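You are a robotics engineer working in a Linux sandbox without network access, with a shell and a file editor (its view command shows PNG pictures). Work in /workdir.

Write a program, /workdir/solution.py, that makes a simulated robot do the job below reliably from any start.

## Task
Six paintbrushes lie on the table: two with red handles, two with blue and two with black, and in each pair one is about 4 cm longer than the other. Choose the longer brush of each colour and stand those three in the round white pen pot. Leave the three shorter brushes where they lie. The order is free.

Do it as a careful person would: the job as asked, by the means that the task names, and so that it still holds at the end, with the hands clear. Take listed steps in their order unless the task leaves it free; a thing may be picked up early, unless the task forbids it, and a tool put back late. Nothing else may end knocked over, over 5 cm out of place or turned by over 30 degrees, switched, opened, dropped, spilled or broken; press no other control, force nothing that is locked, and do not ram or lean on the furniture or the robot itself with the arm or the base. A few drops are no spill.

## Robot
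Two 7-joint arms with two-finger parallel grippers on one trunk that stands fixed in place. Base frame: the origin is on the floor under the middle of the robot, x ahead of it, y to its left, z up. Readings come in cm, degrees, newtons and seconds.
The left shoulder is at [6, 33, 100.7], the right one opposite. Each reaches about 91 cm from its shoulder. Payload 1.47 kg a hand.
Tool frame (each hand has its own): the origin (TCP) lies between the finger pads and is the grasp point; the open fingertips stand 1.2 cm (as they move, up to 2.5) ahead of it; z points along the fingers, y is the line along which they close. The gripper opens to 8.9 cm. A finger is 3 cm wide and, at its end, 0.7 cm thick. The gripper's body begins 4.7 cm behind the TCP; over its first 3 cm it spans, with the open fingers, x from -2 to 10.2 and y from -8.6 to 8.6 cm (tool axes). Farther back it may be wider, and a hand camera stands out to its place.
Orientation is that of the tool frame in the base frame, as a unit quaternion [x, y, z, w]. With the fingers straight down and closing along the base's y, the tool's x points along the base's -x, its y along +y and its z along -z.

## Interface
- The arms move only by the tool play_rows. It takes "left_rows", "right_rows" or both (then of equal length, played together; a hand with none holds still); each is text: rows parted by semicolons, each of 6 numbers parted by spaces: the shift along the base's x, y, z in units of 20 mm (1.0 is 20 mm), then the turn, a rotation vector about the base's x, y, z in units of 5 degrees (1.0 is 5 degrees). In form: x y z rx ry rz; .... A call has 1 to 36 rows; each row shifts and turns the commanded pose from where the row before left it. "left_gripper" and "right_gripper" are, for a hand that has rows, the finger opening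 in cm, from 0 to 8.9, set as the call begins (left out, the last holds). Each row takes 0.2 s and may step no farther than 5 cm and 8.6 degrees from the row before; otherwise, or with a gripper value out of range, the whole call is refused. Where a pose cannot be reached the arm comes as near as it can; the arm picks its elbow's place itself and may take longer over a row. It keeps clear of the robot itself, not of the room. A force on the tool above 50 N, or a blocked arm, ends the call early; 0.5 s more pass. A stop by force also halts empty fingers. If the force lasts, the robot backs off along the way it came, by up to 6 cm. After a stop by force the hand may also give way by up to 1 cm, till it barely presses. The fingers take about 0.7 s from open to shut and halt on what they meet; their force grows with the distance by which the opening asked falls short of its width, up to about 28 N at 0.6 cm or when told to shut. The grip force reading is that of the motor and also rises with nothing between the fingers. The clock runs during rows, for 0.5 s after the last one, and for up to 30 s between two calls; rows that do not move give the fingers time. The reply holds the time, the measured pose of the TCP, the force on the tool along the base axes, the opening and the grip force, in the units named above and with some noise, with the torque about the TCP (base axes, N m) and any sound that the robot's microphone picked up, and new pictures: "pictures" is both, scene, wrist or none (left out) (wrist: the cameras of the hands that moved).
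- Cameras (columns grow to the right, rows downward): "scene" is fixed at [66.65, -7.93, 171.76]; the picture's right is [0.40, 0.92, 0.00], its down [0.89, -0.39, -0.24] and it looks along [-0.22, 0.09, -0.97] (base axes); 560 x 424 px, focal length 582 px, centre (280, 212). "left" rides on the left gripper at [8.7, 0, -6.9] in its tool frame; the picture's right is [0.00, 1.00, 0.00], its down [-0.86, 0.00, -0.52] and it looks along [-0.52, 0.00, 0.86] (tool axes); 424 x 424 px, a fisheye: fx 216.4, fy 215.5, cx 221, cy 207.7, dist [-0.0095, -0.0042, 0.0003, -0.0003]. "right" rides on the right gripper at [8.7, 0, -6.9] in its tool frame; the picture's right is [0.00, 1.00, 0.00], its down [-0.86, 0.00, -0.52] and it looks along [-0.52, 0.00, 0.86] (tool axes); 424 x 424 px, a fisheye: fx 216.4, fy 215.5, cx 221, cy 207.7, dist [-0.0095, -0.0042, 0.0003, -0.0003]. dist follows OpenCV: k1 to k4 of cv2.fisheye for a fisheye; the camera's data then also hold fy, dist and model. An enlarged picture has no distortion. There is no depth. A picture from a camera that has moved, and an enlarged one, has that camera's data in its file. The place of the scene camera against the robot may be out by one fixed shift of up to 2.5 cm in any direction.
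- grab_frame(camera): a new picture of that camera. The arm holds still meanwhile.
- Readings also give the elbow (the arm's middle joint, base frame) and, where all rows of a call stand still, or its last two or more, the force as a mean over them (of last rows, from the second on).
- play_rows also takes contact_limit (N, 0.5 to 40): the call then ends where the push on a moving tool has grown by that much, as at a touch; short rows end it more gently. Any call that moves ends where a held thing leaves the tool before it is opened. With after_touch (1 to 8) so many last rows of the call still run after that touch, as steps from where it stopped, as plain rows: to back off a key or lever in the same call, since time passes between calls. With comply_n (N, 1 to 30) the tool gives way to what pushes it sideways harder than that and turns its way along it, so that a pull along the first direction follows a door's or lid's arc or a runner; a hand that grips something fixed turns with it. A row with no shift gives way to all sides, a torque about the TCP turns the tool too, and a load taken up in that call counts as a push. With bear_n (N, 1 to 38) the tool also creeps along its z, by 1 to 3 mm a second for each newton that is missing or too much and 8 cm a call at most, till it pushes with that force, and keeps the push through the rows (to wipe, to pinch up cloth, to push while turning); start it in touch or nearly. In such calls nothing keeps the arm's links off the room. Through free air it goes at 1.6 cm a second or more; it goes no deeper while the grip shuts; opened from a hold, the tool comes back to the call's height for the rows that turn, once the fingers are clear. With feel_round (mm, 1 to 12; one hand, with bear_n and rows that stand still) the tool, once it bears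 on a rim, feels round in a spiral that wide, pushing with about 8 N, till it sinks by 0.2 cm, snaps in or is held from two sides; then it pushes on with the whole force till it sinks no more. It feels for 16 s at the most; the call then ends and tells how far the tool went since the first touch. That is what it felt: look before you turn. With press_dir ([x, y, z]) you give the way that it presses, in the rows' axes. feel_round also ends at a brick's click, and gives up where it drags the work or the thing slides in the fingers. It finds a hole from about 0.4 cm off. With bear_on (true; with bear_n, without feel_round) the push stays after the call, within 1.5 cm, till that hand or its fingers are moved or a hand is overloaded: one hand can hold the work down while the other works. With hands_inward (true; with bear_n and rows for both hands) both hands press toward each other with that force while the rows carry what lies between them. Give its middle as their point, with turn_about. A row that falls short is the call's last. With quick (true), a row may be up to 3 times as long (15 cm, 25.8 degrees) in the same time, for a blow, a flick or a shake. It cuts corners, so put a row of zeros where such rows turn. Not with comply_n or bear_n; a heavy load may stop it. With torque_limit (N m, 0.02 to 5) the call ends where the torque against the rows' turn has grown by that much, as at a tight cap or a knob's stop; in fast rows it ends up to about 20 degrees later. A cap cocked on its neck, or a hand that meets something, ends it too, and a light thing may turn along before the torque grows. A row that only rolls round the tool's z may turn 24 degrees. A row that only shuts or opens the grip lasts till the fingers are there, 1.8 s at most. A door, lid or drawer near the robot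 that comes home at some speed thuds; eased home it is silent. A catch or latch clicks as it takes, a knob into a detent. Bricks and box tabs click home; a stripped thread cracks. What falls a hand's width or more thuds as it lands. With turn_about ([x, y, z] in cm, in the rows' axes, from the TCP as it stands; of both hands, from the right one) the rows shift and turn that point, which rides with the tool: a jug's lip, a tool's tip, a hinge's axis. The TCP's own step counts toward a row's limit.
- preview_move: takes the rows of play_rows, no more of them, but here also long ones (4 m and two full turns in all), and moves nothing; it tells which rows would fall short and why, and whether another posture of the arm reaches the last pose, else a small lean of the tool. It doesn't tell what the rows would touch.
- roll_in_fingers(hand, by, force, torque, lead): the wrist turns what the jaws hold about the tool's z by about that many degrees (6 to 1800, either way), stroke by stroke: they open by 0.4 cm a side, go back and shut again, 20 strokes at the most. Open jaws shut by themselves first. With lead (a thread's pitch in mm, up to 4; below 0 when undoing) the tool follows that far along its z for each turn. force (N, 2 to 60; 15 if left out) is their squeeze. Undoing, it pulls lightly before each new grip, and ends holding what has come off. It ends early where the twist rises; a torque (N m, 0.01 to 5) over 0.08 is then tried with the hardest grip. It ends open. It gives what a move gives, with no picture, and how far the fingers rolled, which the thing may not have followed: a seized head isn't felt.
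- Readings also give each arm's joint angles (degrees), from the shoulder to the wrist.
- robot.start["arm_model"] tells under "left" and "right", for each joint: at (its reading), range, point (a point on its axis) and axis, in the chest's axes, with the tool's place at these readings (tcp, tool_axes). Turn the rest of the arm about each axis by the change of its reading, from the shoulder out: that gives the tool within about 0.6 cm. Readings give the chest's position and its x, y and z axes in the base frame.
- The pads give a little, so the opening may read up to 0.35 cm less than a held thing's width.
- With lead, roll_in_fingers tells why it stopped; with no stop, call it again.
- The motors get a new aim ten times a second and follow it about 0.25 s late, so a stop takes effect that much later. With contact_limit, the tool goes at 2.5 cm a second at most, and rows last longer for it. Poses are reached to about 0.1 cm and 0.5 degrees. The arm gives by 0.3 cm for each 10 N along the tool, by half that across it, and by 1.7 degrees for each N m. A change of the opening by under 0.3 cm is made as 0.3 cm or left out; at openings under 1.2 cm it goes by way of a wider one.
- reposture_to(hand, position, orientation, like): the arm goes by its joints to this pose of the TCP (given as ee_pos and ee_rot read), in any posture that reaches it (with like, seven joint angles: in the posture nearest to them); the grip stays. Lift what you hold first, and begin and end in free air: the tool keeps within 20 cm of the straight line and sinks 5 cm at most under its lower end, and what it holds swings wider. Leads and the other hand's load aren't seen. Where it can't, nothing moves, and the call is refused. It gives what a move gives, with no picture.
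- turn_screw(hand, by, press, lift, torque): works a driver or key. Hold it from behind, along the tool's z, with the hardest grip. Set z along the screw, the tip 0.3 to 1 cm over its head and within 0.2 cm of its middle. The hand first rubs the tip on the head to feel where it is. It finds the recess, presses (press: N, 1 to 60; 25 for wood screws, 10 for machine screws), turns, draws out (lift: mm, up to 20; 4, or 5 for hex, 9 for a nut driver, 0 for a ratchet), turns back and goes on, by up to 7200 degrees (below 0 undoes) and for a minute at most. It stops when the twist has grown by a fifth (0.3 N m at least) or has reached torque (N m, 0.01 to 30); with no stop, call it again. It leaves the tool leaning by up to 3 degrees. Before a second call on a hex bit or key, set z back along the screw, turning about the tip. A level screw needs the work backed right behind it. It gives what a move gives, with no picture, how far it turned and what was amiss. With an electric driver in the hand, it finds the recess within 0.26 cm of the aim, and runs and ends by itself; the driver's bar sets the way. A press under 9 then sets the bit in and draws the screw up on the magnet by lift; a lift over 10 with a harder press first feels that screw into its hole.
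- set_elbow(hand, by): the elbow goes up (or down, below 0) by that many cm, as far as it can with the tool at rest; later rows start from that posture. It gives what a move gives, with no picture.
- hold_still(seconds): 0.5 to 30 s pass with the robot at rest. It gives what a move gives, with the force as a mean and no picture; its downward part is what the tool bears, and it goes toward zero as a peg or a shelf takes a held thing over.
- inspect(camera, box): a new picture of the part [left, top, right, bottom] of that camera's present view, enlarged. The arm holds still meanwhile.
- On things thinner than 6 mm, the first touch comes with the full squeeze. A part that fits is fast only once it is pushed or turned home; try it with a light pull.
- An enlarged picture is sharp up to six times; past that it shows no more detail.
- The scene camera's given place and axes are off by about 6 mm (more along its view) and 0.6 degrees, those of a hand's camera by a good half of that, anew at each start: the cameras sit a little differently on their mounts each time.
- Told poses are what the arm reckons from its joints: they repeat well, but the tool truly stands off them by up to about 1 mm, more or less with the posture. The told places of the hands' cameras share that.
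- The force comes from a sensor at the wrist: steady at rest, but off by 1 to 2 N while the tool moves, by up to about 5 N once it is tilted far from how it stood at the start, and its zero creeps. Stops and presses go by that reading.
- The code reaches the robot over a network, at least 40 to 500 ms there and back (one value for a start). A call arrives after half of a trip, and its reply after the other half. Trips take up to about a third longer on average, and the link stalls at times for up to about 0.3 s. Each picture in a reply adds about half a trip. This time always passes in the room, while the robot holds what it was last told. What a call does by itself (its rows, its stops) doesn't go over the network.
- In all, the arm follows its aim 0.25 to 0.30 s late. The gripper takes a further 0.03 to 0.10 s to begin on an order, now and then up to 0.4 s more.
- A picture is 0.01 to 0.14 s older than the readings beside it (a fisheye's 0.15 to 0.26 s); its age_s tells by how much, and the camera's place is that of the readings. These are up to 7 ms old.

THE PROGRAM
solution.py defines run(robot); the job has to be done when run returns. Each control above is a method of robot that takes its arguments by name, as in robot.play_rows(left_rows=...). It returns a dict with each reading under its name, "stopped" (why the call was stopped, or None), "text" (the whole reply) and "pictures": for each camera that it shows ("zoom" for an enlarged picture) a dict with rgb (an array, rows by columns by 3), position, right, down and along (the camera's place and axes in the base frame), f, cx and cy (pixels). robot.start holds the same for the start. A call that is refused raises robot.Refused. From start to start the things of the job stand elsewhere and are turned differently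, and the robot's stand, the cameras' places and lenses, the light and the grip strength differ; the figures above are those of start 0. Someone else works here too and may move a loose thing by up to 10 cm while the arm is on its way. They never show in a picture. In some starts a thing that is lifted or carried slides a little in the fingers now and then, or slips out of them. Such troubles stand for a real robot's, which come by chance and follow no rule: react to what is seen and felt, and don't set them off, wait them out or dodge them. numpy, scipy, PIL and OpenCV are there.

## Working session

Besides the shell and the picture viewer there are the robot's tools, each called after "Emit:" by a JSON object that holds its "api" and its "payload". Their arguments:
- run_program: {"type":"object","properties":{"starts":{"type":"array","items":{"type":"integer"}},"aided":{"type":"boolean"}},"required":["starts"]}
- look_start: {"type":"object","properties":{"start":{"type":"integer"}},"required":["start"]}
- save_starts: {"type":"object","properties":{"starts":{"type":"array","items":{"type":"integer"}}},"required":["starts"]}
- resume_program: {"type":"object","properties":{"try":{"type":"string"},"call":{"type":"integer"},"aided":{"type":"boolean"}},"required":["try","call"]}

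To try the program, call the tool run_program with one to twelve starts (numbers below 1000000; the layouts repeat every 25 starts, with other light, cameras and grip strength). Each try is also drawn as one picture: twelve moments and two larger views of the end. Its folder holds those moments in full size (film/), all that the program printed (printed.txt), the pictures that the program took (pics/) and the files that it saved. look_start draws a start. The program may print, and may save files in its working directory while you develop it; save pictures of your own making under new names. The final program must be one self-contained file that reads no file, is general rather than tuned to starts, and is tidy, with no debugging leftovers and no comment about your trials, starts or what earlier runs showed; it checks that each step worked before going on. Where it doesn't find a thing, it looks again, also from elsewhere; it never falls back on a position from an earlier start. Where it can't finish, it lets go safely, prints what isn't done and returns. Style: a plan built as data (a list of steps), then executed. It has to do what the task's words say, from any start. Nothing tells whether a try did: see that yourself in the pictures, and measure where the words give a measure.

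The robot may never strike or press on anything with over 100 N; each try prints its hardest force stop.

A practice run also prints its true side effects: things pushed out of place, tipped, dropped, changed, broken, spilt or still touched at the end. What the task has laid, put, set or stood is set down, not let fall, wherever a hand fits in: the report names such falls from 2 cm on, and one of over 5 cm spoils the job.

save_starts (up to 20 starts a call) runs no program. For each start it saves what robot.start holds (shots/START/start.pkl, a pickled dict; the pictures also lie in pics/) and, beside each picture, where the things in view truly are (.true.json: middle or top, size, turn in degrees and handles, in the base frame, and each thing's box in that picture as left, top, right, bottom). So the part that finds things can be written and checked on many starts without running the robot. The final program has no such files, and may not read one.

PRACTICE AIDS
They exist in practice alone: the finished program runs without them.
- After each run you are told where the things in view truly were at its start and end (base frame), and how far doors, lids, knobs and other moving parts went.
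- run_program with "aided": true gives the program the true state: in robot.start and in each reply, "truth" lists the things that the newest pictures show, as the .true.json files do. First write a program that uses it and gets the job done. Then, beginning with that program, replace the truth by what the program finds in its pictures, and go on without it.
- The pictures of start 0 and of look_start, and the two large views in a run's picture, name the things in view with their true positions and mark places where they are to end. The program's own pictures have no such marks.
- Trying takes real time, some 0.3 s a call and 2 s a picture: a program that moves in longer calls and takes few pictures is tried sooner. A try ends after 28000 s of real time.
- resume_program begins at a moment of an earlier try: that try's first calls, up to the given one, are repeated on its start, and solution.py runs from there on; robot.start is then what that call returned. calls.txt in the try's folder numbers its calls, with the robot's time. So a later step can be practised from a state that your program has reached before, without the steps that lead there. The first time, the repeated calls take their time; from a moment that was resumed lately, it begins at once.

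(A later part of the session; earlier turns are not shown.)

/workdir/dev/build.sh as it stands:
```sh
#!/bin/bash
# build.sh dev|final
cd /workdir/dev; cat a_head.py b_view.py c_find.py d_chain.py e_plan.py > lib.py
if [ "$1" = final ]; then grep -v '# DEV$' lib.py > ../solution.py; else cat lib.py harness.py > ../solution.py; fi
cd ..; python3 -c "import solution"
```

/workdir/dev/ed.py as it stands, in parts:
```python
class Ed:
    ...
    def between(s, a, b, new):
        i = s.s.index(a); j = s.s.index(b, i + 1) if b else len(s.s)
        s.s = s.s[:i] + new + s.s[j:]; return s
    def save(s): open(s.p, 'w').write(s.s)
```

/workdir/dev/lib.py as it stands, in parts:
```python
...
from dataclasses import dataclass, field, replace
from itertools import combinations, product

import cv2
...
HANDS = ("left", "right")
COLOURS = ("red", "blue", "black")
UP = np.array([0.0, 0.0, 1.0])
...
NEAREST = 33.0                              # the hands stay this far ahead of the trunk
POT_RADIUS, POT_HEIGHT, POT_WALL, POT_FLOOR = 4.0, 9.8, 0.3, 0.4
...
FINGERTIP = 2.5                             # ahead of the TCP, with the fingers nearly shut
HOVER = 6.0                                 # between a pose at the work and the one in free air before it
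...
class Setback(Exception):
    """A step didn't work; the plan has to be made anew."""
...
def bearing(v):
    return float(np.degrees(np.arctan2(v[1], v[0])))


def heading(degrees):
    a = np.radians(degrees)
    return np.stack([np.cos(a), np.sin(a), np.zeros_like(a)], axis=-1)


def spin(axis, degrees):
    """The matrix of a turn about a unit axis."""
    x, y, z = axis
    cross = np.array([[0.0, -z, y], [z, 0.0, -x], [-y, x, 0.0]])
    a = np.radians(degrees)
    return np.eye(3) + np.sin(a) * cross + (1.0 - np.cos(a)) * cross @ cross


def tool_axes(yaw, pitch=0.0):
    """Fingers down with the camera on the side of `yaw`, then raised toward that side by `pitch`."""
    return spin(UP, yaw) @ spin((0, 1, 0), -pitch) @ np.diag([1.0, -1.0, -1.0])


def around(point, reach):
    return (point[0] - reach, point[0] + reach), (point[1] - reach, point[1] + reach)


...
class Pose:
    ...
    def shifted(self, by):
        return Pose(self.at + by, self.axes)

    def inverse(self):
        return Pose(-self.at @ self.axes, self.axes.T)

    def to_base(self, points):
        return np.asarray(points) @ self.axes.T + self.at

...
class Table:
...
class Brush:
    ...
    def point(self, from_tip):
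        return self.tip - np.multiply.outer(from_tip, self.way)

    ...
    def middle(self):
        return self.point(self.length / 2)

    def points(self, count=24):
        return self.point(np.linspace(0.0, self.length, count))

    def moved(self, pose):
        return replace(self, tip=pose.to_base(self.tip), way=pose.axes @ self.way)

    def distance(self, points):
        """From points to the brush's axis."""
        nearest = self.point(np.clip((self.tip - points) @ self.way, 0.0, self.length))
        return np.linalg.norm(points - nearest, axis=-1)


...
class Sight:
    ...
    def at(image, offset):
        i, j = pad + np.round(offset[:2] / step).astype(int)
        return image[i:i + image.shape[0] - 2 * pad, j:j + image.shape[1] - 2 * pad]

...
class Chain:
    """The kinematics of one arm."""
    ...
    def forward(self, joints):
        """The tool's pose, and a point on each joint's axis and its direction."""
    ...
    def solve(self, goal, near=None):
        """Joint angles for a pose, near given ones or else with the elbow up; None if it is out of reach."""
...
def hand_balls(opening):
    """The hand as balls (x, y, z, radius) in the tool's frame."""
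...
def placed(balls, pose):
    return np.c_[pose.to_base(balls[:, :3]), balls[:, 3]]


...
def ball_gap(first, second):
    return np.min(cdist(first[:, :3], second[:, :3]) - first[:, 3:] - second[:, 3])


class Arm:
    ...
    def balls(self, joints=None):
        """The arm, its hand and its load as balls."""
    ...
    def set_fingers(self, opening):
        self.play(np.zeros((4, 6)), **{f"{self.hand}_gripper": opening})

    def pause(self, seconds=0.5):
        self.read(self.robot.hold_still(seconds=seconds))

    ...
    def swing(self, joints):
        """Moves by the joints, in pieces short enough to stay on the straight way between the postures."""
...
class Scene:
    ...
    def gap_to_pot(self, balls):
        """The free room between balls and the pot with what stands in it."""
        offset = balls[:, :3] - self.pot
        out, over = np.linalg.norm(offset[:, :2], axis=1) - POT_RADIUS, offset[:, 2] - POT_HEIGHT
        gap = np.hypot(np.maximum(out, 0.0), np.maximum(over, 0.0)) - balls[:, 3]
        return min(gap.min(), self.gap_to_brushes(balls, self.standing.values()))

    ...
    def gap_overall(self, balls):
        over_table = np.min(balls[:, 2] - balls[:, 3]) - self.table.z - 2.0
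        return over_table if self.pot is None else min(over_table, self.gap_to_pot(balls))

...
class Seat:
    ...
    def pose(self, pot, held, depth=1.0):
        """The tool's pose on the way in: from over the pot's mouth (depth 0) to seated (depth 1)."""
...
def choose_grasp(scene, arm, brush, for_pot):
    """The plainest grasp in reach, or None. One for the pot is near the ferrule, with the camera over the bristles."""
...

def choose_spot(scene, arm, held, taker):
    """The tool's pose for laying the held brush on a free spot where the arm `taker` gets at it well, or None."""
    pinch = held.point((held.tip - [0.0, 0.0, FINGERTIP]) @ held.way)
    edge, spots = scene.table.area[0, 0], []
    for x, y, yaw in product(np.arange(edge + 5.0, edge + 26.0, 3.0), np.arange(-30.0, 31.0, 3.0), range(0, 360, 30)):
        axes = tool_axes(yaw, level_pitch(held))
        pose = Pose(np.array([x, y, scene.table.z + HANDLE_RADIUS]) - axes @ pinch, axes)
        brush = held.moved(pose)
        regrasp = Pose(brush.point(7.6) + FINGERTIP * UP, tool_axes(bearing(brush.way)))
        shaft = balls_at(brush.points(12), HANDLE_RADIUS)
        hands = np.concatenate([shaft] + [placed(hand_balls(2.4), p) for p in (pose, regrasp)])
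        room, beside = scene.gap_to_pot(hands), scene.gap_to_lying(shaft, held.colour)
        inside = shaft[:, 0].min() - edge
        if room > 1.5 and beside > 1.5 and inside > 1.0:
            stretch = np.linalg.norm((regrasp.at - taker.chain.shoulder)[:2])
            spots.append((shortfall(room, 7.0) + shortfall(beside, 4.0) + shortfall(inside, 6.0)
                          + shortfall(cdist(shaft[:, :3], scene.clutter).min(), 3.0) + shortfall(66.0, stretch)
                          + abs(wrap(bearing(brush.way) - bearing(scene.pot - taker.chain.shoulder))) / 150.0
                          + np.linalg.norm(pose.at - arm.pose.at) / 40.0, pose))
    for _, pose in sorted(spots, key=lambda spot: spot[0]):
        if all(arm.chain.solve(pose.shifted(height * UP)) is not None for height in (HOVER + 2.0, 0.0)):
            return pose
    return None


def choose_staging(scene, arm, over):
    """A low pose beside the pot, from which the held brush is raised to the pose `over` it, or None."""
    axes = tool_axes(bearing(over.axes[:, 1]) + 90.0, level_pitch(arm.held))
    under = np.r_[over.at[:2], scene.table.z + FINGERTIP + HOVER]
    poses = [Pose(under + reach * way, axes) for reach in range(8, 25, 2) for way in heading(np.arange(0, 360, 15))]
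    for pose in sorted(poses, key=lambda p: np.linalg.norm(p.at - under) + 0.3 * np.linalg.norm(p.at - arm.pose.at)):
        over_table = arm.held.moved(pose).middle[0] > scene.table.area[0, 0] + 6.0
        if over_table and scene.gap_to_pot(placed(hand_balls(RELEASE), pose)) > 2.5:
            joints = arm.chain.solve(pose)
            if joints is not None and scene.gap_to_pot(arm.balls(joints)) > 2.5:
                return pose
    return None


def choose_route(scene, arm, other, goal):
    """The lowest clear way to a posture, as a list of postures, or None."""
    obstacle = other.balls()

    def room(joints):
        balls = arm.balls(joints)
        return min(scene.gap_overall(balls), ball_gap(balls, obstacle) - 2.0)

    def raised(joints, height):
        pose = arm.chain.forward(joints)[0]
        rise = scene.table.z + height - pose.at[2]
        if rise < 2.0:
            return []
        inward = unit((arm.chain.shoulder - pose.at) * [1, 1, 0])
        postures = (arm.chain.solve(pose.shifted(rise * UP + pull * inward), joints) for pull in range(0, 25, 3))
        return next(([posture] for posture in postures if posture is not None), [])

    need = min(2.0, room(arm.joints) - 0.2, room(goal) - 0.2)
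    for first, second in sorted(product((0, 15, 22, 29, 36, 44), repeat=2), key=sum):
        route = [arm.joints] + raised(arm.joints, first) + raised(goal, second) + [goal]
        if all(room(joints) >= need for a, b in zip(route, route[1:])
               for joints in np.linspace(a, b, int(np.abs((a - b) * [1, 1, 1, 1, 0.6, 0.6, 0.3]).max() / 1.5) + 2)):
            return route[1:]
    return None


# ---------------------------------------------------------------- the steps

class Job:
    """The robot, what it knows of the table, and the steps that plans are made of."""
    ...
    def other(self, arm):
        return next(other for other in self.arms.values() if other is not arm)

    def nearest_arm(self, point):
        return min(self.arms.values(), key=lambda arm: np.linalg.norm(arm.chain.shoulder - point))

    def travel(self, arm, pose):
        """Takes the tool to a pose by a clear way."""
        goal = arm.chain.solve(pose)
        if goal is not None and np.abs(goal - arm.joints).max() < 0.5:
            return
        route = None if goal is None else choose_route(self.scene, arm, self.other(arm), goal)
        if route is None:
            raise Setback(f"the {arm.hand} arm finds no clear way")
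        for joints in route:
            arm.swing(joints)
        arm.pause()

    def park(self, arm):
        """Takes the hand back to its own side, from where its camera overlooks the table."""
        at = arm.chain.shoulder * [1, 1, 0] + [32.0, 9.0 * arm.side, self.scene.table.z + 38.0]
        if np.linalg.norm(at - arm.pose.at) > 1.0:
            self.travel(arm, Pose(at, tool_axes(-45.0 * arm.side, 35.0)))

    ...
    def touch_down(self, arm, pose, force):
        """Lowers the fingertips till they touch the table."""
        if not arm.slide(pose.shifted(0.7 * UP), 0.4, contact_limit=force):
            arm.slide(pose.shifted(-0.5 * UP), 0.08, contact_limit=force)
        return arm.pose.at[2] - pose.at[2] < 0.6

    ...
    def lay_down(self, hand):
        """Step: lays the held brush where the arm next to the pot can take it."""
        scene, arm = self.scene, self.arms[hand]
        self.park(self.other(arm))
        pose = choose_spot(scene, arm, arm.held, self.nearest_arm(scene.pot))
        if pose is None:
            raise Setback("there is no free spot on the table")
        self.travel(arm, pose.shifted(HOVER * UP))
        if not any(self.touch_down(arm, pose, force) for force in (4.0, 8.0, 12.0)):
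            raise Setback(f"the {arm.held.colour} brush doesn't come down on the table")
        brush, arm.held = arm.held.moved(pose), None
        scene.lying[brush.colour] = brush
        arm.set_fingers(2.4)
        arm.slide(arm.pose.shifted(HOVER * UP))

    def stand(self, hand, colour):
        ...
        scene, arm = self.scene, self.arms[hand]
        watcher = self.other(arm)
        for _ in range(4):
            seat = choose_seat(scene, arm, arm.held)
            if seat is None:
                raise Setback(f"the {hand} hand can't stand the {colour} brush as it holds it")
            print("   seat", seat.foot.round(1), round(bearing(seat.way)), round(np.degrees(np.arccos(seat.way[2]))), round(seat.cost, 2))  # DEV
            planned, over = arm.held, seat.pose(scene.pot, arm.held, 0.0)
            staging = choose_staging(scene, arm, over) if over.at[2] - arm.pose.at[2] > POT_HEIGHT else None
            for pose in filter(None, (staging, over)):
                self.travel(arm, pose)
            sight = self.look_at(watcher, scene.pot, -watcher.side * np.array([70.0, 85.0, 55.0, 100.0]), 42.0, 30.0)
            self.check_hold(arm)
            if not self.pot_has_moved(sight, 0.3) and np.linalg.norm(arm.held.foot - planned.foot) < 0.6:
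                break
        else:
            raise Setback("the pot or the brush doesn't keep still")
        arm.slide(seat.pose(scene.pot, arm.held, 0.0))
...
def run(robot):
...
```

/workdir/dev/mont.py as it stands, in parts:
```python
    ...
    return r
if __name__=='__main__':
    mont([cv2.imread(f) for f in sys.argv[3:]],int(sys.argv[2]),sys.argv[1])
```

```bash
cd /workdir/dev; cat harness.py ev.py hs.sh mv.sh off.py ed.py; ls /workdir/runs | tail -50
```

```text
_run = run
class _Spy:
    def __init__(s, robot):
        s.r = robot; s.start = robot.start; s.Refused = robot.Refused; s.last = robot.start; s.prev = {}
    def __getattr__(s, name):
        def call(**kw):
            r = getattr(s.r, name)(**kw)
            if 'time' in r:
                s.last = r
                h = kw.get('hand') or ('left' if 'left_rows' in kw else 'right')
                odd = name == 'reposture_to' and np.abs(np.array(kw['like']) - r[h + '_joint angles'])[[1, 3, 4, 5, 6]].max() > 8
                _log('      .', r['time'], name[:6], h[0], r[h + '_ee_pos'], r[h + '_finger_gap'], r[h + '_contact_force'], np.round(r[h + '_joint angles']).astype(int).tolist(), (r['stopped'] or '')[:110], 'ODD %s' % np.round(kw['like']) if odd else '')
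            if name == 'grab_frame':
                for t in r.get('truth', []):
                    if t['name'] == 'art brush' and t['centre'][2] > 77:
                        w = heading(t['yaw']) * np.cos(np.radians(t['tilt'])) + UP * np.sin(np.radians(t['tilt']))
                        msg = None
                        for h in HANDS:
                            p = Pose(np.array(s.last[h + '_ee_pos']), Rotation.from_quat(s.last[h + '_ee_rot']).as_matrix())
                            if s.last[h + '_finger_gap'] < 1.3 and np.linalg.norm(p.to_local(t['centre']) - [-3.6, 0, 2]) < 6:
                                msg = ('inhand', p.to_local(t['centre']).round(1).tolist(), (w @ p.axes).round(2).tolist())
                        key = (tuple(t['centre']), t['yaw'])
                        if key not in s.prev: _log('    T', t['centre'], t['yaw'], t['tilt'], t['foot_top_z'], *(msg or ()))
                        s.prev[key] = 1
            return r
        return call
_lines = []
def _log(*a): _lines.append(' '.join(str(x) for x in a))
def run(robot):
    import builtins, time, traceback
    global print
    print = _log; t = time.process_time()
    try: _run(_Spy(robot))
    except Exception: _log('CRASH', traceback.format_exc())
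    open('log.txt', 'w').write('\n'.join(_lines) + '\n')
    builtins.print(' | '.join(l[:400] for l in _lines if l.startswith(('setback', 'done', 'not done', 'CRASH')))[-700:], '| cpu %d' % (time.process_time() - t))
    _lines.clear()
import sys,glob,re,numpy as np
nums=lambda l:[float(x) for x in re.findall(r'-?\d+\.?\d*',l)]
for d in sorted(glob.glob('/workdir/runs/%s_*'%sys.argv[1]),key=lambda d:int(d.split('start')[-1])):
    L=open(d+'/log.txt').read().split('\n')
    steps=[l.split()[0][:3]+(l.split()[1][0] if len(l.split())>1 else '') for l in L if l and l[0]!=' ' and l.split()[0] in('fetch','lay_down','stand','search_pot','search_brushes')]
    pots=[nums(l)[:2] for l in L if l.startswith('   pot')]
    span=max((abs(a[0]-b[0])+abs(a[1]-b[1]) for a,b in zip(pots,pots[1:])),default=0)
    errs=[];sc=[];T=[];slips=[]
    for l in L:
        if 'inhand' in l:
            t=nums(l.split('inhand')[1])
            if abs(t[1])<0.5: T=t
        if l.startswith('   hold'):
            h=nums(l); sc.append(h[0])
            if T: errs.append((np.array(h[1:4])-11.25*np.array(h[4:7]))-(np.array(T[:3])-11.35*np.array(T[3:6])/np.linalg.norm(T[3:6])))
            T=[]
        if 'held thing left' in l: slips.append(np.round(nums(l)[1:4]).astype(int).tolist())
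    e=np.array(errs)[:,[0,2]] if errs else np.zeros((1,2))
    print(d.split('start')[-1],' '.join(steps),'| odd',sum('ODD' in l and 'held thing' not in l for l in L),'ref',sum('REFUSED' in l for l in L),'pot %.1f'%span,'sc',min(sc,default=0),'footerr med',np.median(e,0).round(1),'max',np.abs(e).max(0).round(1),'slip' if slips else '',*slips)
grep -E "^(fetch|stand|lay|setb)|inhand|   hold |touch \[|tuft shift" /workdir/runs/$1/log.txt | sed 's/.*inhand/T/; s/.*cost/c/; s/touch.* \(-\?[0-9.]*\) *\]/t\1/; s/setback: the [a-z]* brush//; s/, -\?0.0[0-9]\?,/,/g; s/ out of the fingers//' | tr -s ' ' | uniq | tr '\n' ' ' | sed 's/fetch/\nfetch/g; s/hold/h/g; s/, /,/g' | cut -c1-${2:-330}; echo
#!/bin/bash
# mv.sh cols width files...
c=$1; w=$2; shift; shift
python3 /workdir/dev/mont.py /tmp/m.png $c "$@"
python3 -c "
import cv2;m=cv2.imread('/tmp/m.png');k=min(1,$w/m.shape[1]);cv2.imwrite('/tmp/m.png',cv2.resize(m,None,fx=k,fy=k,interpolation=cv2.INTER_AREA))"
import sys,pickle,time,glob,os; sys.path.insert(0,'/workdir/dev')
os.system('cd /workdir/dev; cat a_head.py b_view.py c_find.py d_chain.py e_plan.py > lib.py')
from lib import *
import lib
from mont import mont
np.set_printoptions(precision=2,suppress=True,linewidth=200)
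class Off(Sight):
    def __init__(s,d):
        s.parts=[]
        for lens,gain in d['views']:
            v=View(lens,d['mount']); v.rgb*=gain
            if lens.get('model')=='fisheye': s.whole=v
            else: s.parts.append(v)
    def enlarge(s,*a,**k): pass
def truths(d):
    out=[]
    for t in d:
        if 'brush' in t['name'] and t['centre'][0]<86:
            long=t['name']=='art brush'; e=heading(t['yaw'] if long else 90.); L=22.5 if long else 18.4
            out.append(Brush(t['name'],np.array(t['centre'])+e*L/2,e,L,0))
    return out
import json
def pic(f):
    j=json.load(open(f+'.json')); j={k:(np.array(v) if isinstance(v,list) else v) for k,v in j.items()}; j['rgb']=cv2.imread(f+'.png')[...,::-1]; return j
def recal(d):
    fs=sorted(glob.glob(d+'/pics/*[tt].json'))[2:8]
    return calibrate([(f.split('_')[-1][:-5],pic(f[:-5])) for f in fs],73.7)
class R:
    def __init__(s,f): s.f=f
    def grab_frame(s,camera): return {'pictures':{camera:pic(s.f)}}
class Ed:
    def __init__(s, p): s.p = '/workdir/dev/' + p; s.s = open(s.p).read()
    def rep(s, a, b):
        assert s.s.count(a) == 1, (s.s.count(a), a)
        s.s = s.s.replace(a, b); return s
    def between(s, a, b, new):
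        i = s.s.index(a); j = s.s.index(b, i + 1) if b else len(s.s)
        s.s = s.s[:i] + new + s.s[j:]; return s
    def save(s): open(s.p, 'w').write(s.s)
006_start30
006_start31
006_start34
006_start36
006_start39
006_start8
007_start0
008_start0
009_start0
010_start1
010_start2
010_start3
010_start4
010_start5
010_start6
011_start10
011_start11
011_start12
011_start13
011_start14
011_start3
011_start4
011_start5
011_start6
011_start7
011_start8
011_start9
012_start11
012_start12
012_start25
012_start26
012_start27
012_start29
012_start30
012_start31
012_start33
012_start34
012_start36
012_start37
013_start2
013_start27
013_start52
014_start27
015_start10
015_start35
015_start60
016_start10
016_start35
016_start60
016_start85
```

```bash
cd /workdir; dev/build.sh dev; grep -n -B8 -A3 "no clear way" runs/012_start27/log.txt | cut -c1-200 | head -50
```

```text
325-      . 433.1 play_r l [76.78, 9.33, 80.27] 2.41 [0.2, 0.4, -0.4] [20, 66, -2, 43, -2, 63, 21]  
326-   tuft shift [-0.04  0.    0.  ] cost 0.65
327-      . 434.7 play_r l [76.74, 9.23, 79.5] 2.41 [0.6, 0.1, 0.0] [20, 67, -2, 44, -2, 62, 21]  
328-      . 438.3 play_r l [76.74, 9.24, 78.69] 2.41 [-0.2, 0.1, 0.8] [20, 67, -2, 44, -2, 61, 21] stopped in row 15 (left hand): the force on the tool changed by as much as was asked; the commanded p
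329-   touch [-0.   -0.04 -0.14]
330-      . 440.1 play_r l [76.73, 9.24, 78.69] 0.88 [0.3, 0.1, -0.4] [20, 67, -2, 44, -2, 61, 21]  
331-      . 442.4 play_r l [76.71, 9.26, 84.64] 0.88 [0.1, 0.1, -0.6] [20, 64, -2, 40, -2, 69, 21]  
332-lay_down left
333:setback: the left arm finds no clear way
334-back_off
335-      . 445.4 hold_s r [38.0, -41.98, 114.14] 1.89 [-0.1, 0.3, 0.4] [-28, -37, -8, 128, 30, 82, -82]  
336-      . 447.0 hold_s r [38.0, -41.98, 114.14] 1.89 [-0.1, 0.2, 0.3] [-28, -37, -8, 128, 30, 82, -82]  
337-lay_down left
338:setback: the left arm finds no clear way
339-back_off
340-      . 449.9 hold_s r [38.0, -41.98, 114.14] 1.89 [0.2, 0.0, 0.3] [-28, -37, -8, 128, 30, 82, -82]  
341-      . 451.6 hold_s r [38.0, -41.98, 114.14] 1.89 [-0.2, 0.3, 0.4] [-28, -37, -8, 128, 30, 82, -82]  
342-lay_down left
343:setback: the left arm finds no clear way
344-back_off
345-      . 454.5 hold_s r [38.0, -41.98, 114.14] 1.89 [-0.1, 0.2, 0.4] [-28, -37, -8, 128, 30, 82, -82]  
346-      . 456.1 hold_s r [38.0, -41.98, 114.14] 1.89 [0.0, 0.4, 0.6] [-28, -37, -8, 128, 30, 82, -82]  
347-lay_down left
348:setback: the left arm finds no clear way
349-back_off
350-      . 458.8 hold_s r [38.0, -41.98, 114.14] 1.89 [-0.1, 0.4, 0.2] [-28, -37, -8, 128, 30, 82, -82]  
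351-      . 460.4 hold_s r [38.0, -41.98, 114.14] 1.89 [0.0, 0.1, 0.6] [-28, -37, -8, 128, 30, 82, -82]  
352-lay_down left
353:setback: the left arm finds no clear way
354-withdraw
355-      . 464.2 repost l [63.94, 35.97, 108.04] 0.88 [-0.1, 0.2, -0.4] [-4, 14, -4, 84, 14, 75, -30]  
356-      . 466.9 repost l [38.01, 41.93, 114.19] 0.88 [0.7, 0.1, -0.8] [-28, -37, -7, 128, 30, 82, -82]  
```

```bash
cd /workdir; grep -n -B8 -A3 "no clear way" runs/012_start36/log.txt | cut -c1-200 | head -24; echo; grep -n -B12 -A3 "no clear way" runs/012_start11/log.txt | cut -c1-200 | head -24; grep -h -E "^   (pot|table|stands)" runs/012_start27/log.txt | head; grep -h -E "^   (pot|table|stands)" runs/012_start36/log.txt | head
```

```text
175-      . 273.2 play_r l [70.7, 11.87, 79.84] 2.35 [-0.3, -0.1, -0.1] [16, 54, 4, 65, -4, 62, -120]  
176-   tuft shift [-0.02  0.05  0.  ] cost 0.0
177-      . 274.8 play_r l [70.7, 12.08, 79.29] 2.35 [0.2, 0.5, 0.0] [16, 54, 4, 66, -4, 61, -120]  
178-      . 278.4 play_r l [70.62, 12.06, 78.55] 2.35 [-0.4, -0.1, 0.7] [16, 54, 4, 66, -4, 60, -120] stopped in row 14 (left hand): the force on the tool changed by as much as was asked; the commande
179-   touch [-0.06  0.04 -0.06]
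180-      . 280.0 play_r l [70.62, 12.06, 78.54] 0.93 [-0.1, -0.2, 0.0] [16, 54, 4, 66, -4, 60, -120]  
181-      . 282.3 play_r l [70.63, 12.08, 84.48] 0.93 [0.2, 0.0, -0.2] [15, 50, 5, 63, -4, 67, -120]  
182-lay_down left
183:setback: the left arm finds no clear way
184-back_off
185-      . 285.3 hold_s r [38.0, -42.01, 114.1] 1.88 [-0.6, 0.1, 0.9] [-29, -37, -8, 128, 30, 82, -82]  
186-      . 286.9 hold_s r [38.0, -42.01, 114.1] 1.88 [-0.7, 0.0, 0.9] [-29, -37, -8, 128, 30, 82, -82]  
187-lay_down left
188:setback: the left arm finds no clear way
189-back_off
190-      . 290.0 hold_s r [38.0, -42.01, 114.1] 1.88 [-0.8, 0.2, 0.9] [-29, -37, -8, 128, 30, 82, -82]  
191-      . 291.6 hold_s r [38.0, -42.01, 114.1] 1.88 [-0.7, 0.2, 0.8] [-29, -37, -8, 128, 30, 82, -82]  
192-lay_down left
193:setback: the left arm finds no clear way
194-back_off
195-      . 294.7 hold_s r [38.0, -42.01, 114.1] 1.88 [-0.8, 0.1, 0.8] [-29, -37, -8, 128, 30, 82, -82]  
196-      . 296.4 hold_s r [38.0, -42.01, 114.1] 1.88 [-0.7, 0.2, 0.8] [-29, -37, -8, 128, 30, 82, -82]  
197-lay_down left
198:setback: the left arm finds no clear way

268-      . 534.5 hold_s r [57.86, 0.57, 84.65] 0.91 [-0.2, 0.5, -0.1] [33, 39, 1, 81, -2, 64, -16]  
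269-      . 536.9 repost r [55.26, -1.09, 112.16] 0.91 [-0.1, 0.8, -0.3] [33, 37, 2, 38, -2, 109, -17]  
270-      . 539.2 repost r [66.61, -7.62, 100.33] 0.91 [-0.1, 0.5, 0.0] [-21, 36, 51, 82, -6, 58, -23]  
271-      . 541.4 repost r [60.39, -9.13, 112.2] 0.91 [-0.8, 0.6, -0.6] [-76, 36, 103, 126, -14, 9, -26]  
272-      . 542.9 repost r [60.44, -9.11, 102.44] 0.91 [-0.9, 0.4, 0.1] [-65, 39, 88, 133, -16, -6, -30]  
273-      . 544.3 hold_s r [60.45, -9.09, 102.45] 0.91 [-0.7, 0.2, -0.2] [-65, 38, 88, 133, -16, -5, -30]  
274-      . 546.2 repost l [47.73, 16.95, 107.34] 2.39 [1.4, 1.9, 1.4] [10, -21, -3, 130, 40, 58, -81]  
275-      . 547.5 hold_s r [60.45, -9.11, 102.45] 0.91 [-0.8, 0.3, -0.1] [-65, 38, 88, 133, -16, -5, -30]  
276-    T [60.6, -8.8, 98.8] 51.0 61 [88.7, 108.9] inhand [-3.0, -0.1, 2.1] [1.0, -0.01, -0.0]
277-   hold 0.83 [-2.66, 0.0, 2.75] [0.967, 0.0, -0.255]
278-   pot [ 58.99 -13.5   76.18] left
279-   seat [-1.  -2.   0.6] 5 20 3.52
280:setback: the right arm finds no clear way
281-back_off
282-      . 552.3 hold_s r [60.45, -9.11, 102.45] 0.91 [-0.5, 0.3, 0.0] [-65, 38, 88, 133, -16, -5, -30]  
283-      . 554.2 hold_s r [60.45, -9.11, 102.44] 0.91 [-0.6, 0.5, -0.1] [-65, 38, 88, 133, -16, -5, -30]  
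284-stand right red
285-   seat [-1.  -2.   0.6] 5 20 3.52
286:setback: the right arm finds no clear way
287-back_off
288-      . 557.1 hold_s r [60.45, -9.11, 102.44] 0.91 [-0.5, 0.4, 0.1] [-65, 38, 88, 133, -16, -5, -30]  
289-      . 559.0 hold_s r [60.45, -9.11, 102.45] 0.91 [-0.7, 0.4, -0.1] [-65, 38, 88, 133, -16, -5, -30]  
   table 76.18 [[52.0, 90.0], [-41.0, 47.0]]
   pot [ 59.04 -13.7   76.18] left
   pot [ 59.04 -13.8   76.18] left
   pot [ 59.04 -13.8   76.18] left
   pot [ 59.04 -13.8   76.18] left
   pot [ 59.04 -13.8   76.18] left
   pot [ 58.84 -13.7   76.18] right
   stands blue [ 61.6 -12.5  85.9] 22 55 [-3.2 -1.2  0.4]
   pot [ 59.04 -13.7   76.18] left
   pot [ 59.04 -13.8   76.18] left
   table 76.11 [[47.0, 89.0], [-43.0, 50.0]]
   pot [ 58.57 -13.2   76.11] left
   pot [ 58.57 -13.2   76.11] left
   pot [ 58.57 -13.2   76.11] left
   pot [ 58.47 -13.4   76.11] right
   stands black [ 61.1 -12.5  86.1] 19 57 [-3.2 -1.2  0.4]
   pot [ 58.67 -13.3   76.11] left
   pot [ 58.47 -13.4   76.11] right
   stands black [ 61.1 -12.5  86.1] 19 57 [-3.2 -1.2  0.4]
   pot [ 58.47 -13.2   76.11] right
```

```bash
cd /workdir; ls shots | head -30; cat > dev/fake.py <<'EOF'
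from off import *
class FR:
    class Refused(Exception): pass
    def __init__(s): s.start=pickle.load(open('/workdir/shots/0/start.pkl','rb'))
def mk(pot, edge=52.0):
    job=Job(FR()); sc=job.scene
    sc.table=Table(76.1,np.array([[edge,90.],[-42,48.]])); sc.pot=np.array([*pot,76.1]); sc.pot_lost=False
    return job
def put(arm,j,gap=None):
    arm.joints=np.array(j,float); arm.pose=arm.chain.forward(arm.joints)[0]
    if gap is not None: arm.gap=gap
def lying(colour,mid,yaw,L=22.5,t=2.9):
    w=heading(float(yaw)); return Brush(colour,np.array([*mid,76.45])+w*L/2,w,L,t)
def standing(colour,mid,yaw,el):
    w=heading(float(yaw))*np.cos(np.radians(el))+UP*np.sin(np.radians(el)); return Brush(colour,np.array(mid)+w*11.25,w,22.5,2.9)
EOF
grep -E "seen|^fetch|^lay|^stand|stands" runs/012_start36/log.txt | head -24;  grep -E "seen|^fetch|^lay|^stand|stands" runs/012_start27/log.txt | uniq | tail -12
```

```text
0
1
10
11
12
13
14
2
3
4
5
6
7
8
9
fetch right black True
   seen black [54.07  9.79 76.46] -89.8 22.8 2.96
   seen red [47.73 14.96 76.46] 90.1 22.9 2.92
stand right black
   seen blue [52.99 31.8  76.46] 90.1 18.4 1.64
   seen red [60.02 31.81 76.46] 89.9 18.4 1.6
   seen black [67.05 31.91 76.46] 89.5 18.4 1.61
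   seen red [47.76 14.85 76.46] 90.2 22.6 2.92
   seen red [47.7  14.64 76.46] 90.3 22.6 2.54
   stands black [ 61.1 -12.5  86.1] 19 57 [-3.2 -1.2  0.4]
fetch right blue True
   seen blue [72.84 13.65 76.46] -140.0 22.4 3.0
   seen blue [53.   31.84 76.46] 90.0 18.4 1.67
   seen black [66.97 31.93 76.46] 89.6 18.4 1.6
   seen red [60.03 31.83 76.46] 89.9 18.5 1.6
   seen red [47.76 14.87 76.46] 90.2 22.6 2.92
   seen red [47.7  14.64 76.46] 90.3 22.6 2.53
   stands black [ 61.1 -12.5  86.1] 19 57 [-3.2 -1.2  0.4]
   seen blue [52.98 31.83 76.46] 90.4 18.4 1.65
   seen red [59.98 31.84 76.46] 90.3 18.5 1.6
   seen black [66.9  31.95 76.46] 90.1 18.5 1.6
   seen blue [73.38 14.16 76.46] -139.4 22.5 2.88
fetch left blue False
   seen blue [73.23 14.2  76.46] -139.3 22.2 2.92
   seen red [64.97 36.89 76.53] 89.9 18.5 1.6
   seen red [73.91 13.54 76.53] -40.4 22.7 2.84
fetch left red False
   seen red [73.89 13.53 76.53] -40.3 22.6 2.88
lay_down left
   seen blue [57.95 36.88 76.53] 90.2 18.4 1.64
   seen black [71.87 37.04 76.53] 89.6 18.4 1.58
   seen red [64.94 36.89 76.53] 90.0 18.5 1.56
   seen red [72.37  9.28 76.53] 0.3 22.7 2.92
fetch left red False
   seen red [72.4   9.25 76.53] 0.8 22.6 2.88
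lay_down left
```

```bash
cd /workdir; cat > /tmp/t1.py <<'EOF'
import sys; sys.path.insert(0,'/workdir/dev')
from fake import *
job=mk((58.5,-13.3),47.); sc=job.scene; L,Rr=job.arms['left'],job.arms['right']
sc.standing['black']=standing('black',(61.1,-12.5,86.1),19,57)
sc.lying['red']=lying('red',(47.7,14.9),90)
for c,x in zip(('blue','red','black'),(53,60,67)): sc.shorter[c]=lying(c,(x,31.8),90,18.4,1.6)
put(Rr,[-29,-37,-8,128,30,82,-82],1.9); put(L,[16,54,4,66,-4,60,-120],0.9)
b=lying('blue',(73.23,14.2),-139.3); h=b.moved(L.pose.inverse()); print(h)
L.held=Brush('blue',np.array([7.6,0,2.1]),np.array([1.,0,0]),22.5,2.9)
put(L,[15,50,5,63,-4,67,-120])
t=time.time(); pose=choose_spot(sc,L,L.held,Rr); print(pose.at,bearing(pose.axes[:,0]),time.time()-t)
goal=L.chain.solve(pose.shifted(HOVER*UP)); print(goal, L.chain.low, L.chain.high)
ob=Rr.balls()
for j in np.linspace(L.joints,goal,12):
    bl=L.balls(j); print(j.round(), L.chain.forward(j)[0].at, np.min(bl[:,2]-bl[:,3])-76.1-2, sc.gap_to_pot(bl), ball_gap(bl,ob))
t=time.time(); print(choose_route(sc,L,Rr,goal),time.time()-t)
EOF
python3 /tmp/t1.py; grep -n -A6 "^lay_down" runs/012_start27/log.txt | head -9 | cut -c1-150
```

```text
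Brush(colour='blue', tip=array([7.49, 0.07, 2.18]), way=array([ 1.  , -0.02, -0.  ]), length=22.5, tuft=2.9)
[58.    9.   78.65] 119.99999999999999 0.947638750076294
[ 27.86  27.02  -3.55 101.25   2.06  51.8  143.41] [-167. -108. -167.   36. -167.  -87. -167.] [167. 110. 167. 173. 167. 170. 167.]
[  15.   50.    5.   63.   -4.   67. -120.] [70.71 12.03 84.7 ] 4.044452516186567 14.27971193595645 48.570962545159496
[ 16.  48.   4.  66.  -3.  66. -96.] [69.71 11.37 84.77] 4.113670455460166 11.117044128821018 48.297651045878844
[ 17.  46.   3.  70.  -3.  64. -72.] [68.68 10.79 84.82] 4.15304978940182 9.61329659134146 48.01204944023122
[ 19.  44.   3.  73.  -2.  63. -48.] [67.62 10.3  84.86] 4.185815851552491 10.189956499511577 47.65348356591847
[ 20.  42.   2.  77.  -2.  61. -24.] [66.52  9.88 84.88] 4.216638768416757 12.34723669976988 47.32311974248843
[21. 40.  1. 80. -1. 60. -0.] [65.39  9.55 84.9 ] 4.244631926512156 13.918033896172306 47.02288231984408
[22. 37.  0. 84. -1. 59. 24.] [64.23  9.29 84.9 ] 4.213819758774591 13.566350705158465 46.705065434845814
[23. 35. -0. 87. -0. 57. 48.] [63.04  9.11 84.88] 4.166153977287166 13.83732540074237 46.3750264773007
[24. 33. -1. 91.  0. 56. 72.] [61.82  8.99 84.85] 4.122256204248259 8.48224255756365 46.08017320714115
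[26. 31. -2. 94.  1. 55. 96.] [60.58  8.94 84.8 ] 4.086866862224227 3.972216285332819 45.74527805168452
[ 27.  29.  -3.  98.   2.  53. 119.] [59.3   8.94 84.74] 4.05279591348291 3.3563312149042055 45.45227576713465
[ 28.  27.  -4. 101.   2.  52. 143.] [58.    9.   84.65] 3.999376359006348 7.2373133965931045 45.212075271575614
[array([ 27.86,  27.02,  -3.55, 101.25,   2.06,  51.8 , 143.41])] 0.017339468002319336
244:lay_down left
245-      . 330.9 repost l [73.82, 12.17, 90.42] 0.0 [0.6, -1.3, -0.2] [19, 61, -4, 34, 1, 84, -14] stopped (left hand): the held thing left the tool;
246-setback: the red brush has slipped out of the fingers
247-back_off
248-      . 332.5 hold_s r [37.99, -41.99, 114.16] 1.89 [-0.1, 0.3, 0.2] [-28, -37, -8, 128, 30, 82, -82]  
249-      . 334.2 play_r l [73.89, 12.4, 90.3] 1.89 [0.1, -0.2, -0.4] [19, 61, -4, 34, 1, 84, -14]  
250-      . 335.8 hold_s r [37.98, -42.0, 114.16] 1.89 [0.0, 0.2, 0.2] [-28, -37, -8, 128, 30, 82, -82]  
--
302:lay_down left
```

```bash
cd /workdir/dev; cat > /tmp/e1.py <<'EOF'
from ed import Ed
Ed('a_head.py').rep("from itertools import combinations, product\n", "from functools import cache\nfrom itertools import combinations, islice, product\n").save()
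e = Ed('e_plan.py')
e.between('def choose_route(', '# ---------------------------------------------------------------- the steps', '''def choose_route(scene, arm, other, pose):
    """The clear way to a pose of the tool with the least detour, as a list of postures, or None."""
    ends, obstacle = (arm.joints, arm.chain.solve(pose)), other.balls()
    if ends[1] is None:
        return None

    def room(joints):
        balls = arm.balls(joints)
        return min(scene.gap_overall(balls), ball_gap(balls, obstacle) - 2.0)

    def is_clear(a, b):
        count = int(np.abs((a - b) * [1, 1, 1, 1, 0.6, 0.6, 0.3]).max() / 1.5) + 2
        return all(room(joints) >= need for joints in np.linspace(a, b, count))

    @cache
    def beside(end, detour):
        """The posture at a detour from one end of the way, if the arm gets there freely."""
        rise, reach, turn = detour
        at_end = arm.chain.forward(ends[end])[0]
        shift = rise * UP + reach * heading(bearing(arm.chain.shoulder - at_end.at) + turn)
        joints = arm.chain.solve(at_end.shifted(shift), ends[end])
        too_near = reach and at_end.at[0] + shift[0] < NEAREST
        return None if joints is None or too_near or not is_clear(ends[end], joints) else joints

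    need = min(2.0, room(ends[0]) - 0.2, room(ends[1]) - 0.2)
    sideways = [(0, 0), (4, 0), (8, 0), (21, 0)] + [(13, turn) for turn in range(0, 360, 60)]
    detours = [(rise, *aside) for rise in range(0, 36, 7) for aside in sideways]
    for first, second in sorted(product(detours, repeat=2), key=lambda pair: sum(d[0] + 1.5 * d[1] for d in pair)):
        a, b = beside(0, first), beside(1, second)
        if a is not None and b is not None and is_clear(a, b):
            route = [ends[0], a, b, ends[1]]
            return [joints for before, joints in zip(route, route[1:]) if np.abs(joints - before).max() > 0.5]
    return None


''')
e.between('        goal = arm.chain.solve(pose)\n        if goal is not None and np.abs', '    def park(', '''        route = choose_route(self.scene, arm, self.other(arm), pose)
        if route is None:
            raise Setback(f"the {arm.hand} arm finds no clear way")
        for joints in route:
            arm.swing(joints)
        arm.pause()

    def first_in_reach(self, arm, poses, height=0.0):
        """The first of some poses to which, `height` over it, the tool has a clear way, or None."""
        return next((pose for pose in islice(poses, 12)
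                     if choose_route(self.scene, arm, self.other(arm), pose.shifted(height * UP)) is not None), None)

''')
e.rep('''def choose_spot(scene, arm, held, taker):
    """The tool's pose for laying the held brush on a free spot where the arm `taker` gets at it well, or None."""''',
'''def free_spots(scene, arm, held, taker):
    """The tool's poses for laying the held brush on the table; first those where the arm `taker` gets at it best."""''')
e.rep('''(HOVER + 2.0, 0.0)):
            return pose
    return None
''', '''(HOVER + 2.0, 0.0)):
            yield pose
''')
e.rep('''def choose_staging(scene, arm, over):
    """A low pose beside the pot, from which the held brush is raised to the pose `over` it, or None."""''',
'''def staging_poses(scene, arm, over):
    """Low poses beside the pot, from which the held brush is raised to the pose `over` it; the nearest first."""''')
e.rep('''scene.gap_to_pot(arm.balls(joints)) > 2.5:
                return pose
    return None
''', '''scene.gap_to_pot(arm.balls(joints)) > 2.5:
                yield pose
''')
e.rep("pose = choose_spot(scene, arm, arm.held, self.nearest_arm(scene.pot))", "pose = self.first_in_reach(arm, free_spots(scene, arm, arm.held, self.nearest_arm(scene.pot)), HOVER)")
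e.rep('''            staging = choose_staging(scene, arm, over) if over.at[2] - arm.pose.at[2] > POT_HEIGHT else None
''', '''            is_low = over.at[2] - arm.pose.at[2] > POT_HEIGHT
            staging = self.first_in_reach(arm, staging_poses(scene, arm, over)) if is_low else None
''')
e.save()
EOF
python3 /tmp/e1.py 2>&1 || PYTHONPATH=. python3 /tmp/e1.py
cat > sim.py <<'EOF'
"""Kinematic stress test of the planner with oracle perception."""
import sys,pickle,time,os; sys.path.insert(0,'/workdir/dev')
os.environ['OMP_NUM_THREADS']='1'; os.environ['OPENBLAS_NUM_THREADS']='1'
if __name__=='__main__': os.system('cd /workdir/dev; cat a_head.py b_view.py c_find.py d_chain.py e_plan.py > lib.py')
from lib import *
import lib, copy
START=pickle.load(open('/workdir/shots/0/start.pkl','rb'))
Z=76.0
def ly(c,mid,yaw,L=22.5,t=2.9):
    w=heading(float(yaw)); return Brush(c,np.array([*mid[:2],Z+.35])+w*L/2,w,L,t)
class W:
    class Refused(Exception): pass
    def __init__(s,seed):
        s.start=START; g=s.g=np.random.default_rng(seed); s.ch={h:Chain(START,h) for h in HANDS}
        for c in s.ch.values(): c.low-=7; c.high+=7; c.low[3]=20; c.span+=3
        s.j={h:np.array(START[h+'_joint angles'],float) for h in HANDS}; s.gap=dict.fromkeys(HANDS,8.9); s.hold={}
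        s.edge=g.choice([47.,52.]); s.pot=np.array([g.uniform(56,75),g.uniform(-36,-7),Z])
        y=g.uniform(31,42); s.short=[ly(c,(s.edge+6+7*i,y),90,18.4,1.6) for i,c in enumerate(COLOURS)]
        s.b={}; s.st={}; s.log=[]; s.high=0
        for c in COLOURS: s.drop(c,(s.edge+1,77),(-8,31))
        s.slips=g.poisson(0.8)
    def drop(s,c,xs,ys,free=2.0):
        for k in range(5000):
            b=ly(c,(s.g.uniform(*xs),s.g.uniform(*ys)),s.g.uniform(0,360)); p=b.points()
            if b.middle[0]>s.edge+0.5 and b.middle[0]<83 and p[:,0].min()>s.edge-(k>1000)*8 and b.distance(s.pot)>4.5+free and all(o.distance(p).min()>1+free for o in s.short+list(s.b.values())): break
            if k%500==499: xs=(xs[0]-3,xs[1]+3); ys=(ys[0]-3,ys[1]+3)
        s.b[c]=b
    def rep(s,stopped=None):
        r={'stopped':stopped}
        for h in HANDS:
            p=s.ch[h].forward(s.j[h])[0]
            r.update({h+'_ee_pos':p.at,h+'_ee_rot':Rotation.from_matrix(p.axes).as_quat(),h+'_joint angles':s.j[h],h+'_finger_gap':s.gap[h]})
        return r
    def pose(s,h): return s.ch[h].forward(s.j[h])[0]
    def hold_still(s,seconds): return s.rep()
    def reposture_to(s,hand,like,**k):
        if hand in s.hold and s.slips and s.g.random()<0.15:
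            s.slips-=1; s.j[hand]=s.j[hand]+(np.array(like)-s.j[hand])*s.g.random(); b=s.hold.pop(hand).moved(s.pose(hand)); s.gap[hand]=0
            s.drop(b.colour,*around(b.middle,8),free=0.1); return s.rep('left')
        s.j[hand]=np.array(like)
        if hand in s.hold:
            m=s.hold[hand].moved(s.pose(hand)).middle
            if m[0]<s.edge: s.log.append('OFFTABLE %s'%m.round())
        return s.rep()
    def play_rows(s,**k):
        h='left' if 'left_rows' in k else 'right'; p=s.pose(h)
        if h+'_gripper' in k:
            s.gap[h]=k[h+'_gripper']
            if s.gap[h]==0:
                for c,b in list(s.b.items()):
                    if b.distance(p.to_base([0,0,2.1]))<1.5 and h not in s.hold: s.hold[h]=s.b.pop(c).moved(p.inverse()); s.gap[h]=0.9
            elif h in s.hold:
                b=s.hold.pop(h).moved(p)
                if b.way[2]>0.6: s.st[b.colour]=b
                else: s.b[b.colour]=ly(b.colour,b.middle,bearing(b.way))
        for row in k[h+'_rows'].split(';'):
            r=np.array(row.split(),float)
            if not r.any(): continue
            p=Pose(p.at+2*r[:3],Rotation.from_rotvec(5*r[3:],degrees=True).as_matrix()@p.axes)
            j=s.ch[h].solve(p,s.j[h])
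            if j is None: s.log.append('SHORT %s %s'%(h,p.at.round())); break
            s.j[h]=j
            bl=placed(hand_balls(2),p)
            if 'contact_limit' in k and (bl[:,2]-bl[:,3]).min()<Z: return s.rep('touch')
        return s.rep()
class S:
    hand='x'
    def __init__(s,*a): pass
    def enlarge(s,*a): pass
def trial(seed):
    w=W(seed); lib.print=lambda *a: w.log.append(' '.join(map(str,a)))
    inside=lambda p,a: all(a[i][0]<p[i]<a[i][1] for i in (0,1))
    lib.Sight=S
    lib.find_brushes=lambda s,a,t:[copy.copy(b) for b in w.short+list(w.b.values()) if inside(b.middle,a)]
    lib.find_pot=lambda s,a,t: w.pot if inside(w.pot,a) else None
    lib.find_clutter=lambda *a: np.zeros((0,3))
    def fs(sights,pot,b):
        if b.colour in w.st:
            way=heading(bearing(w.st[b.colour].way))*0.56+0.83*UP
            return replace(b,way=way,tip=pot-3.4*heading(bearing(way))+0.4*UP+22.5*way)
    lib.find_standing=fs; lib.tuft_map=lambda *a:0
    lib.Job.check_hold=lambda *a:None
    lib.Job.see_tuft=lambda s,arm,b,*a: b.point(np.array([0,b.tuft]))
    def cal(s):
        for arm in s.arms.values():
            arm.set_fingers(2.4); arm.swing(arm.chain.solve(Pose(np.array([55,22*arm.side,107.7]),tool_axes(0,5))))
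        s.scene.table=Table(Z,np.array([[w.edge,90],[-42,48.]]))
    lib.Job.calibrate=cal
    t=time.process_time()
    try: lib.run(w)
    except Exception:
        import traceback; w.log.append('CRASH '+traceback.format_exc())
    return seed,w.log,time.process_time()-t,w.pot.round(1),{c:(b.middle[:2].round(1).tolist(),round(bearing(b.way))) for c,b in w.b.items()}
if __name__=='__main__':
    from multiprocessing import Pool
    if len(sys.argv)==2:
        r=trial(int(sys.argv[1])); sys.stdout.write('\n'.join(l for l in r[1] if not l.startswith(('   seen','   pot','   tuft','   touch')))+'\n%s\n'%(r[2:],)); sys.exit()
    R=Pool(os.cpu_count()).map(trial,range(int(sys.argv[1]),int(sys.argv[2])),1); C={}
    import re
    for seed,log,t,pot,left in R:
        step=''
        for l in log:
            if l.startswith(('setback','not done','done','CRASH','SHORT','OFFT')):
                key=re.sub('red|blue|black','X',l[:70] if l[0].islower() else l.split()[0]); key=key if 'slipped' in l or 'done' in l else step+': '+key
                C.setdefault(key,[]).append(seed)
            elif l[0]!=' ': step=l.split()[0]
        if left: sys.stdout.write('%s\n'%((seed,pot,left),))
    for k,v in C.items(): sys.stdout.write('%d %s %s\n'%(len(v),k,sorted(set(v))[:8]))
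    sys.stdout.write('cpu %s\n'%np.percentile([r[2] for r in R],[50,90,100]).round())
EOF
nproc; time python3 sim.py 0 40
```

```text
Traceback (most recent call last):
  File "/tmp/e1.py", line 1, in <module>
    from ed import Ed
ModuleNotFoundError: No module named 'ed'
2
(14, array([ 62.9, -15.6,  76. ]), {'red': ([70.1, -11.6], 163)})
(19, array([ 73.6, -28.1,  76. ]), {'red': ([77.3, -24.9], -53)})
(23, array([ 68.2, -32.3,  76. ]), {'black': ([77.5, -32.4], 40)})
28 setback: the X brush has slipped out of the fingers [0, 1, 2, 4, 8, 10, 12, 14]
37 done: the three longer brushes stand in the pot [0, 1, 2, 3, 4, 5, 6, 7]
3 not done: the longer X brush doesn't stand in the pot [14, 19, 23]
3 review: setback: the right hand finds no place to look from [25]
cpu [ 9. 12. 15.]
real	4m1.758s
user	6m3.625s
sys	0m0.304s
```

```bash
cd /workdir/dev; cat > /tmp/t2.py <<'EOF'
import sys; sys.path.insert(0,'/workdir/dev')
from fake import *
def cg(scene,arm,brush,places,leans,need=0.7):
    out=[]
    for place,(pitch,roll,skew),turn in product(places,leans,(0,180)):
        axes = spin(brush.way, roll) @ tool_axes(bearing(brush.way) + turn + skew, pitch)
        pose = Pose(brush.point(place) - axes @ [-1.2 * np.sign(pitch), 0.0, FINGERTIP - 0.35], axes)
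        op=3.2 if skew else 1.7
        b=placed(hand_balls(op),pose)
        if scene.gap_to_pot(b)>need and (b[:,2]-b[:,3]).min()>75.5:
            postures = (arm.chain.solve(pose.shifted(height * UP)) for height in (HOVER, 0.0))
            if all(j is not None and scene.gap_to_pot(arm.balls(j)) > 0.5 for j in postures): return place,pitch,roll,skew,turn
g=np.random.default_rng(1); n=bad=0
while n<120:
    job=mk((g.uniform(56,75),g.uniform(-36,-7))); sc=job.scene
    for a in job.arms.values(): a.gap=1.9
    ahead=bearing(sc.pot-job.arms['right'].chain.shoulder)
    for c,t in list(zip(('blue','black'),(0,g.choice([-30,30]))))[:g.integers(3)]:
        w=heading(ahead+t)*.56+.83*UP; sc.standing[c]=Brush(c,sc.pot-3.4*heading(ahead+t)+.4*UP+22.5*w,w,22.5,2.9)
    b=lying('red',sc.pot[:2]+g.uniform(-14,14,2),g.uniform(0,360))
    if b.distance(sc.pot)<4.5 or b.middle[0]<52: continue
    n+=1
    if not any(choose_grasp(sc,a,b,False) for a in job.arms.values()):
        bad+=1
        r=[cg(sc,a,b,(7.6,10.5,13,15.5,4.6,18,3.6,20,21.5),list(product((0,12,-12,25,-25,40,-40,55,65),(0,9,-9),(0,)))+list(product((0,25,-25,40,55,65),[0],(25,-25,50,-50)))) for a in job.arms.values()]
        print(sc.pot[:2].round(),len(sc.standing),(b.middle-sc.pot)[:2].round(),round(bearing(b.way)),b.distance(sc.pot).round(1),r)
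print(n,bad)
EOF
time python3 /tmp/t2.py; for n in 010 011 012; do python3 ev.py $n | grep slip | sed 's/|.*slip/ slip/'; done
```

```text
[ 74. -14.] 2 [7. 3.] -30 6.0 [(20, 40, -9, 0, 0), (20, 40, -9, 0, 0)]
120 1
1 fetr fetr sea fetr star fetr star fetl layl sea fetr star  slip [66, 9, 85]
4 fetr star sea fetl fetl sea fetl layl fetr star fetr star  slip [63, -13, 102]
9 fetr star fetl layl sea fetr star fetr star  slip [68, -1, 85]
12 fetr star fetr star fetr fetr sea fetr star sea  slip [74, -33, 111]
13 fetr fetr sea fetr star fetr sea fetr star fetr star  slip [72, 3, 85]
14 fetr star fetr star fetl layl sea fetr star  slip [63, 10, 85]
11 fetr star fetr star sea fetr star sea fetr star fetr star star layr fetr star  slip [67, 7, 98] [64, -13, 110]
12 fetr star fetr star fetr sea fetr star sea fetr star  slip [69, 6, 82] [72, -12, 85]
26 fetr star sea fetr star fetl layl fetr star  slip [68, -18, 98]
27 fetr fetr sea fetr star sea fetr star fetl sea fetl layl sea fetl sea fetl layl sea fetl layl layl layl layl layl  slip [64, -12, 98] [76, 17, 84] [74, 12, 90] [77, 11, 84] [72, 9, 85]
29 fetr star fetl layl sea fetr star fetr star  slip [67, 5, 85]
34 fetr star sea fetr fetr sea fetr sea fetr star layr fetr star sea fetl layl sea fetl layl fetr star fetr star  slip [73, -18, 90] [84, -20, 83] [71, -24, 98] [71, 8, 85]
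36 fetr star sea fetr sea fetl layl layl layl layl layl layl layl  slip [62, -12, 93] [70, 11, 84]
37 fetr star fetr fetr sea fetr star fetr star sea fetr star  slip [72, -15, 85]
real	0m36.999s
user	0m33.306s
sys	0m0.198s
```

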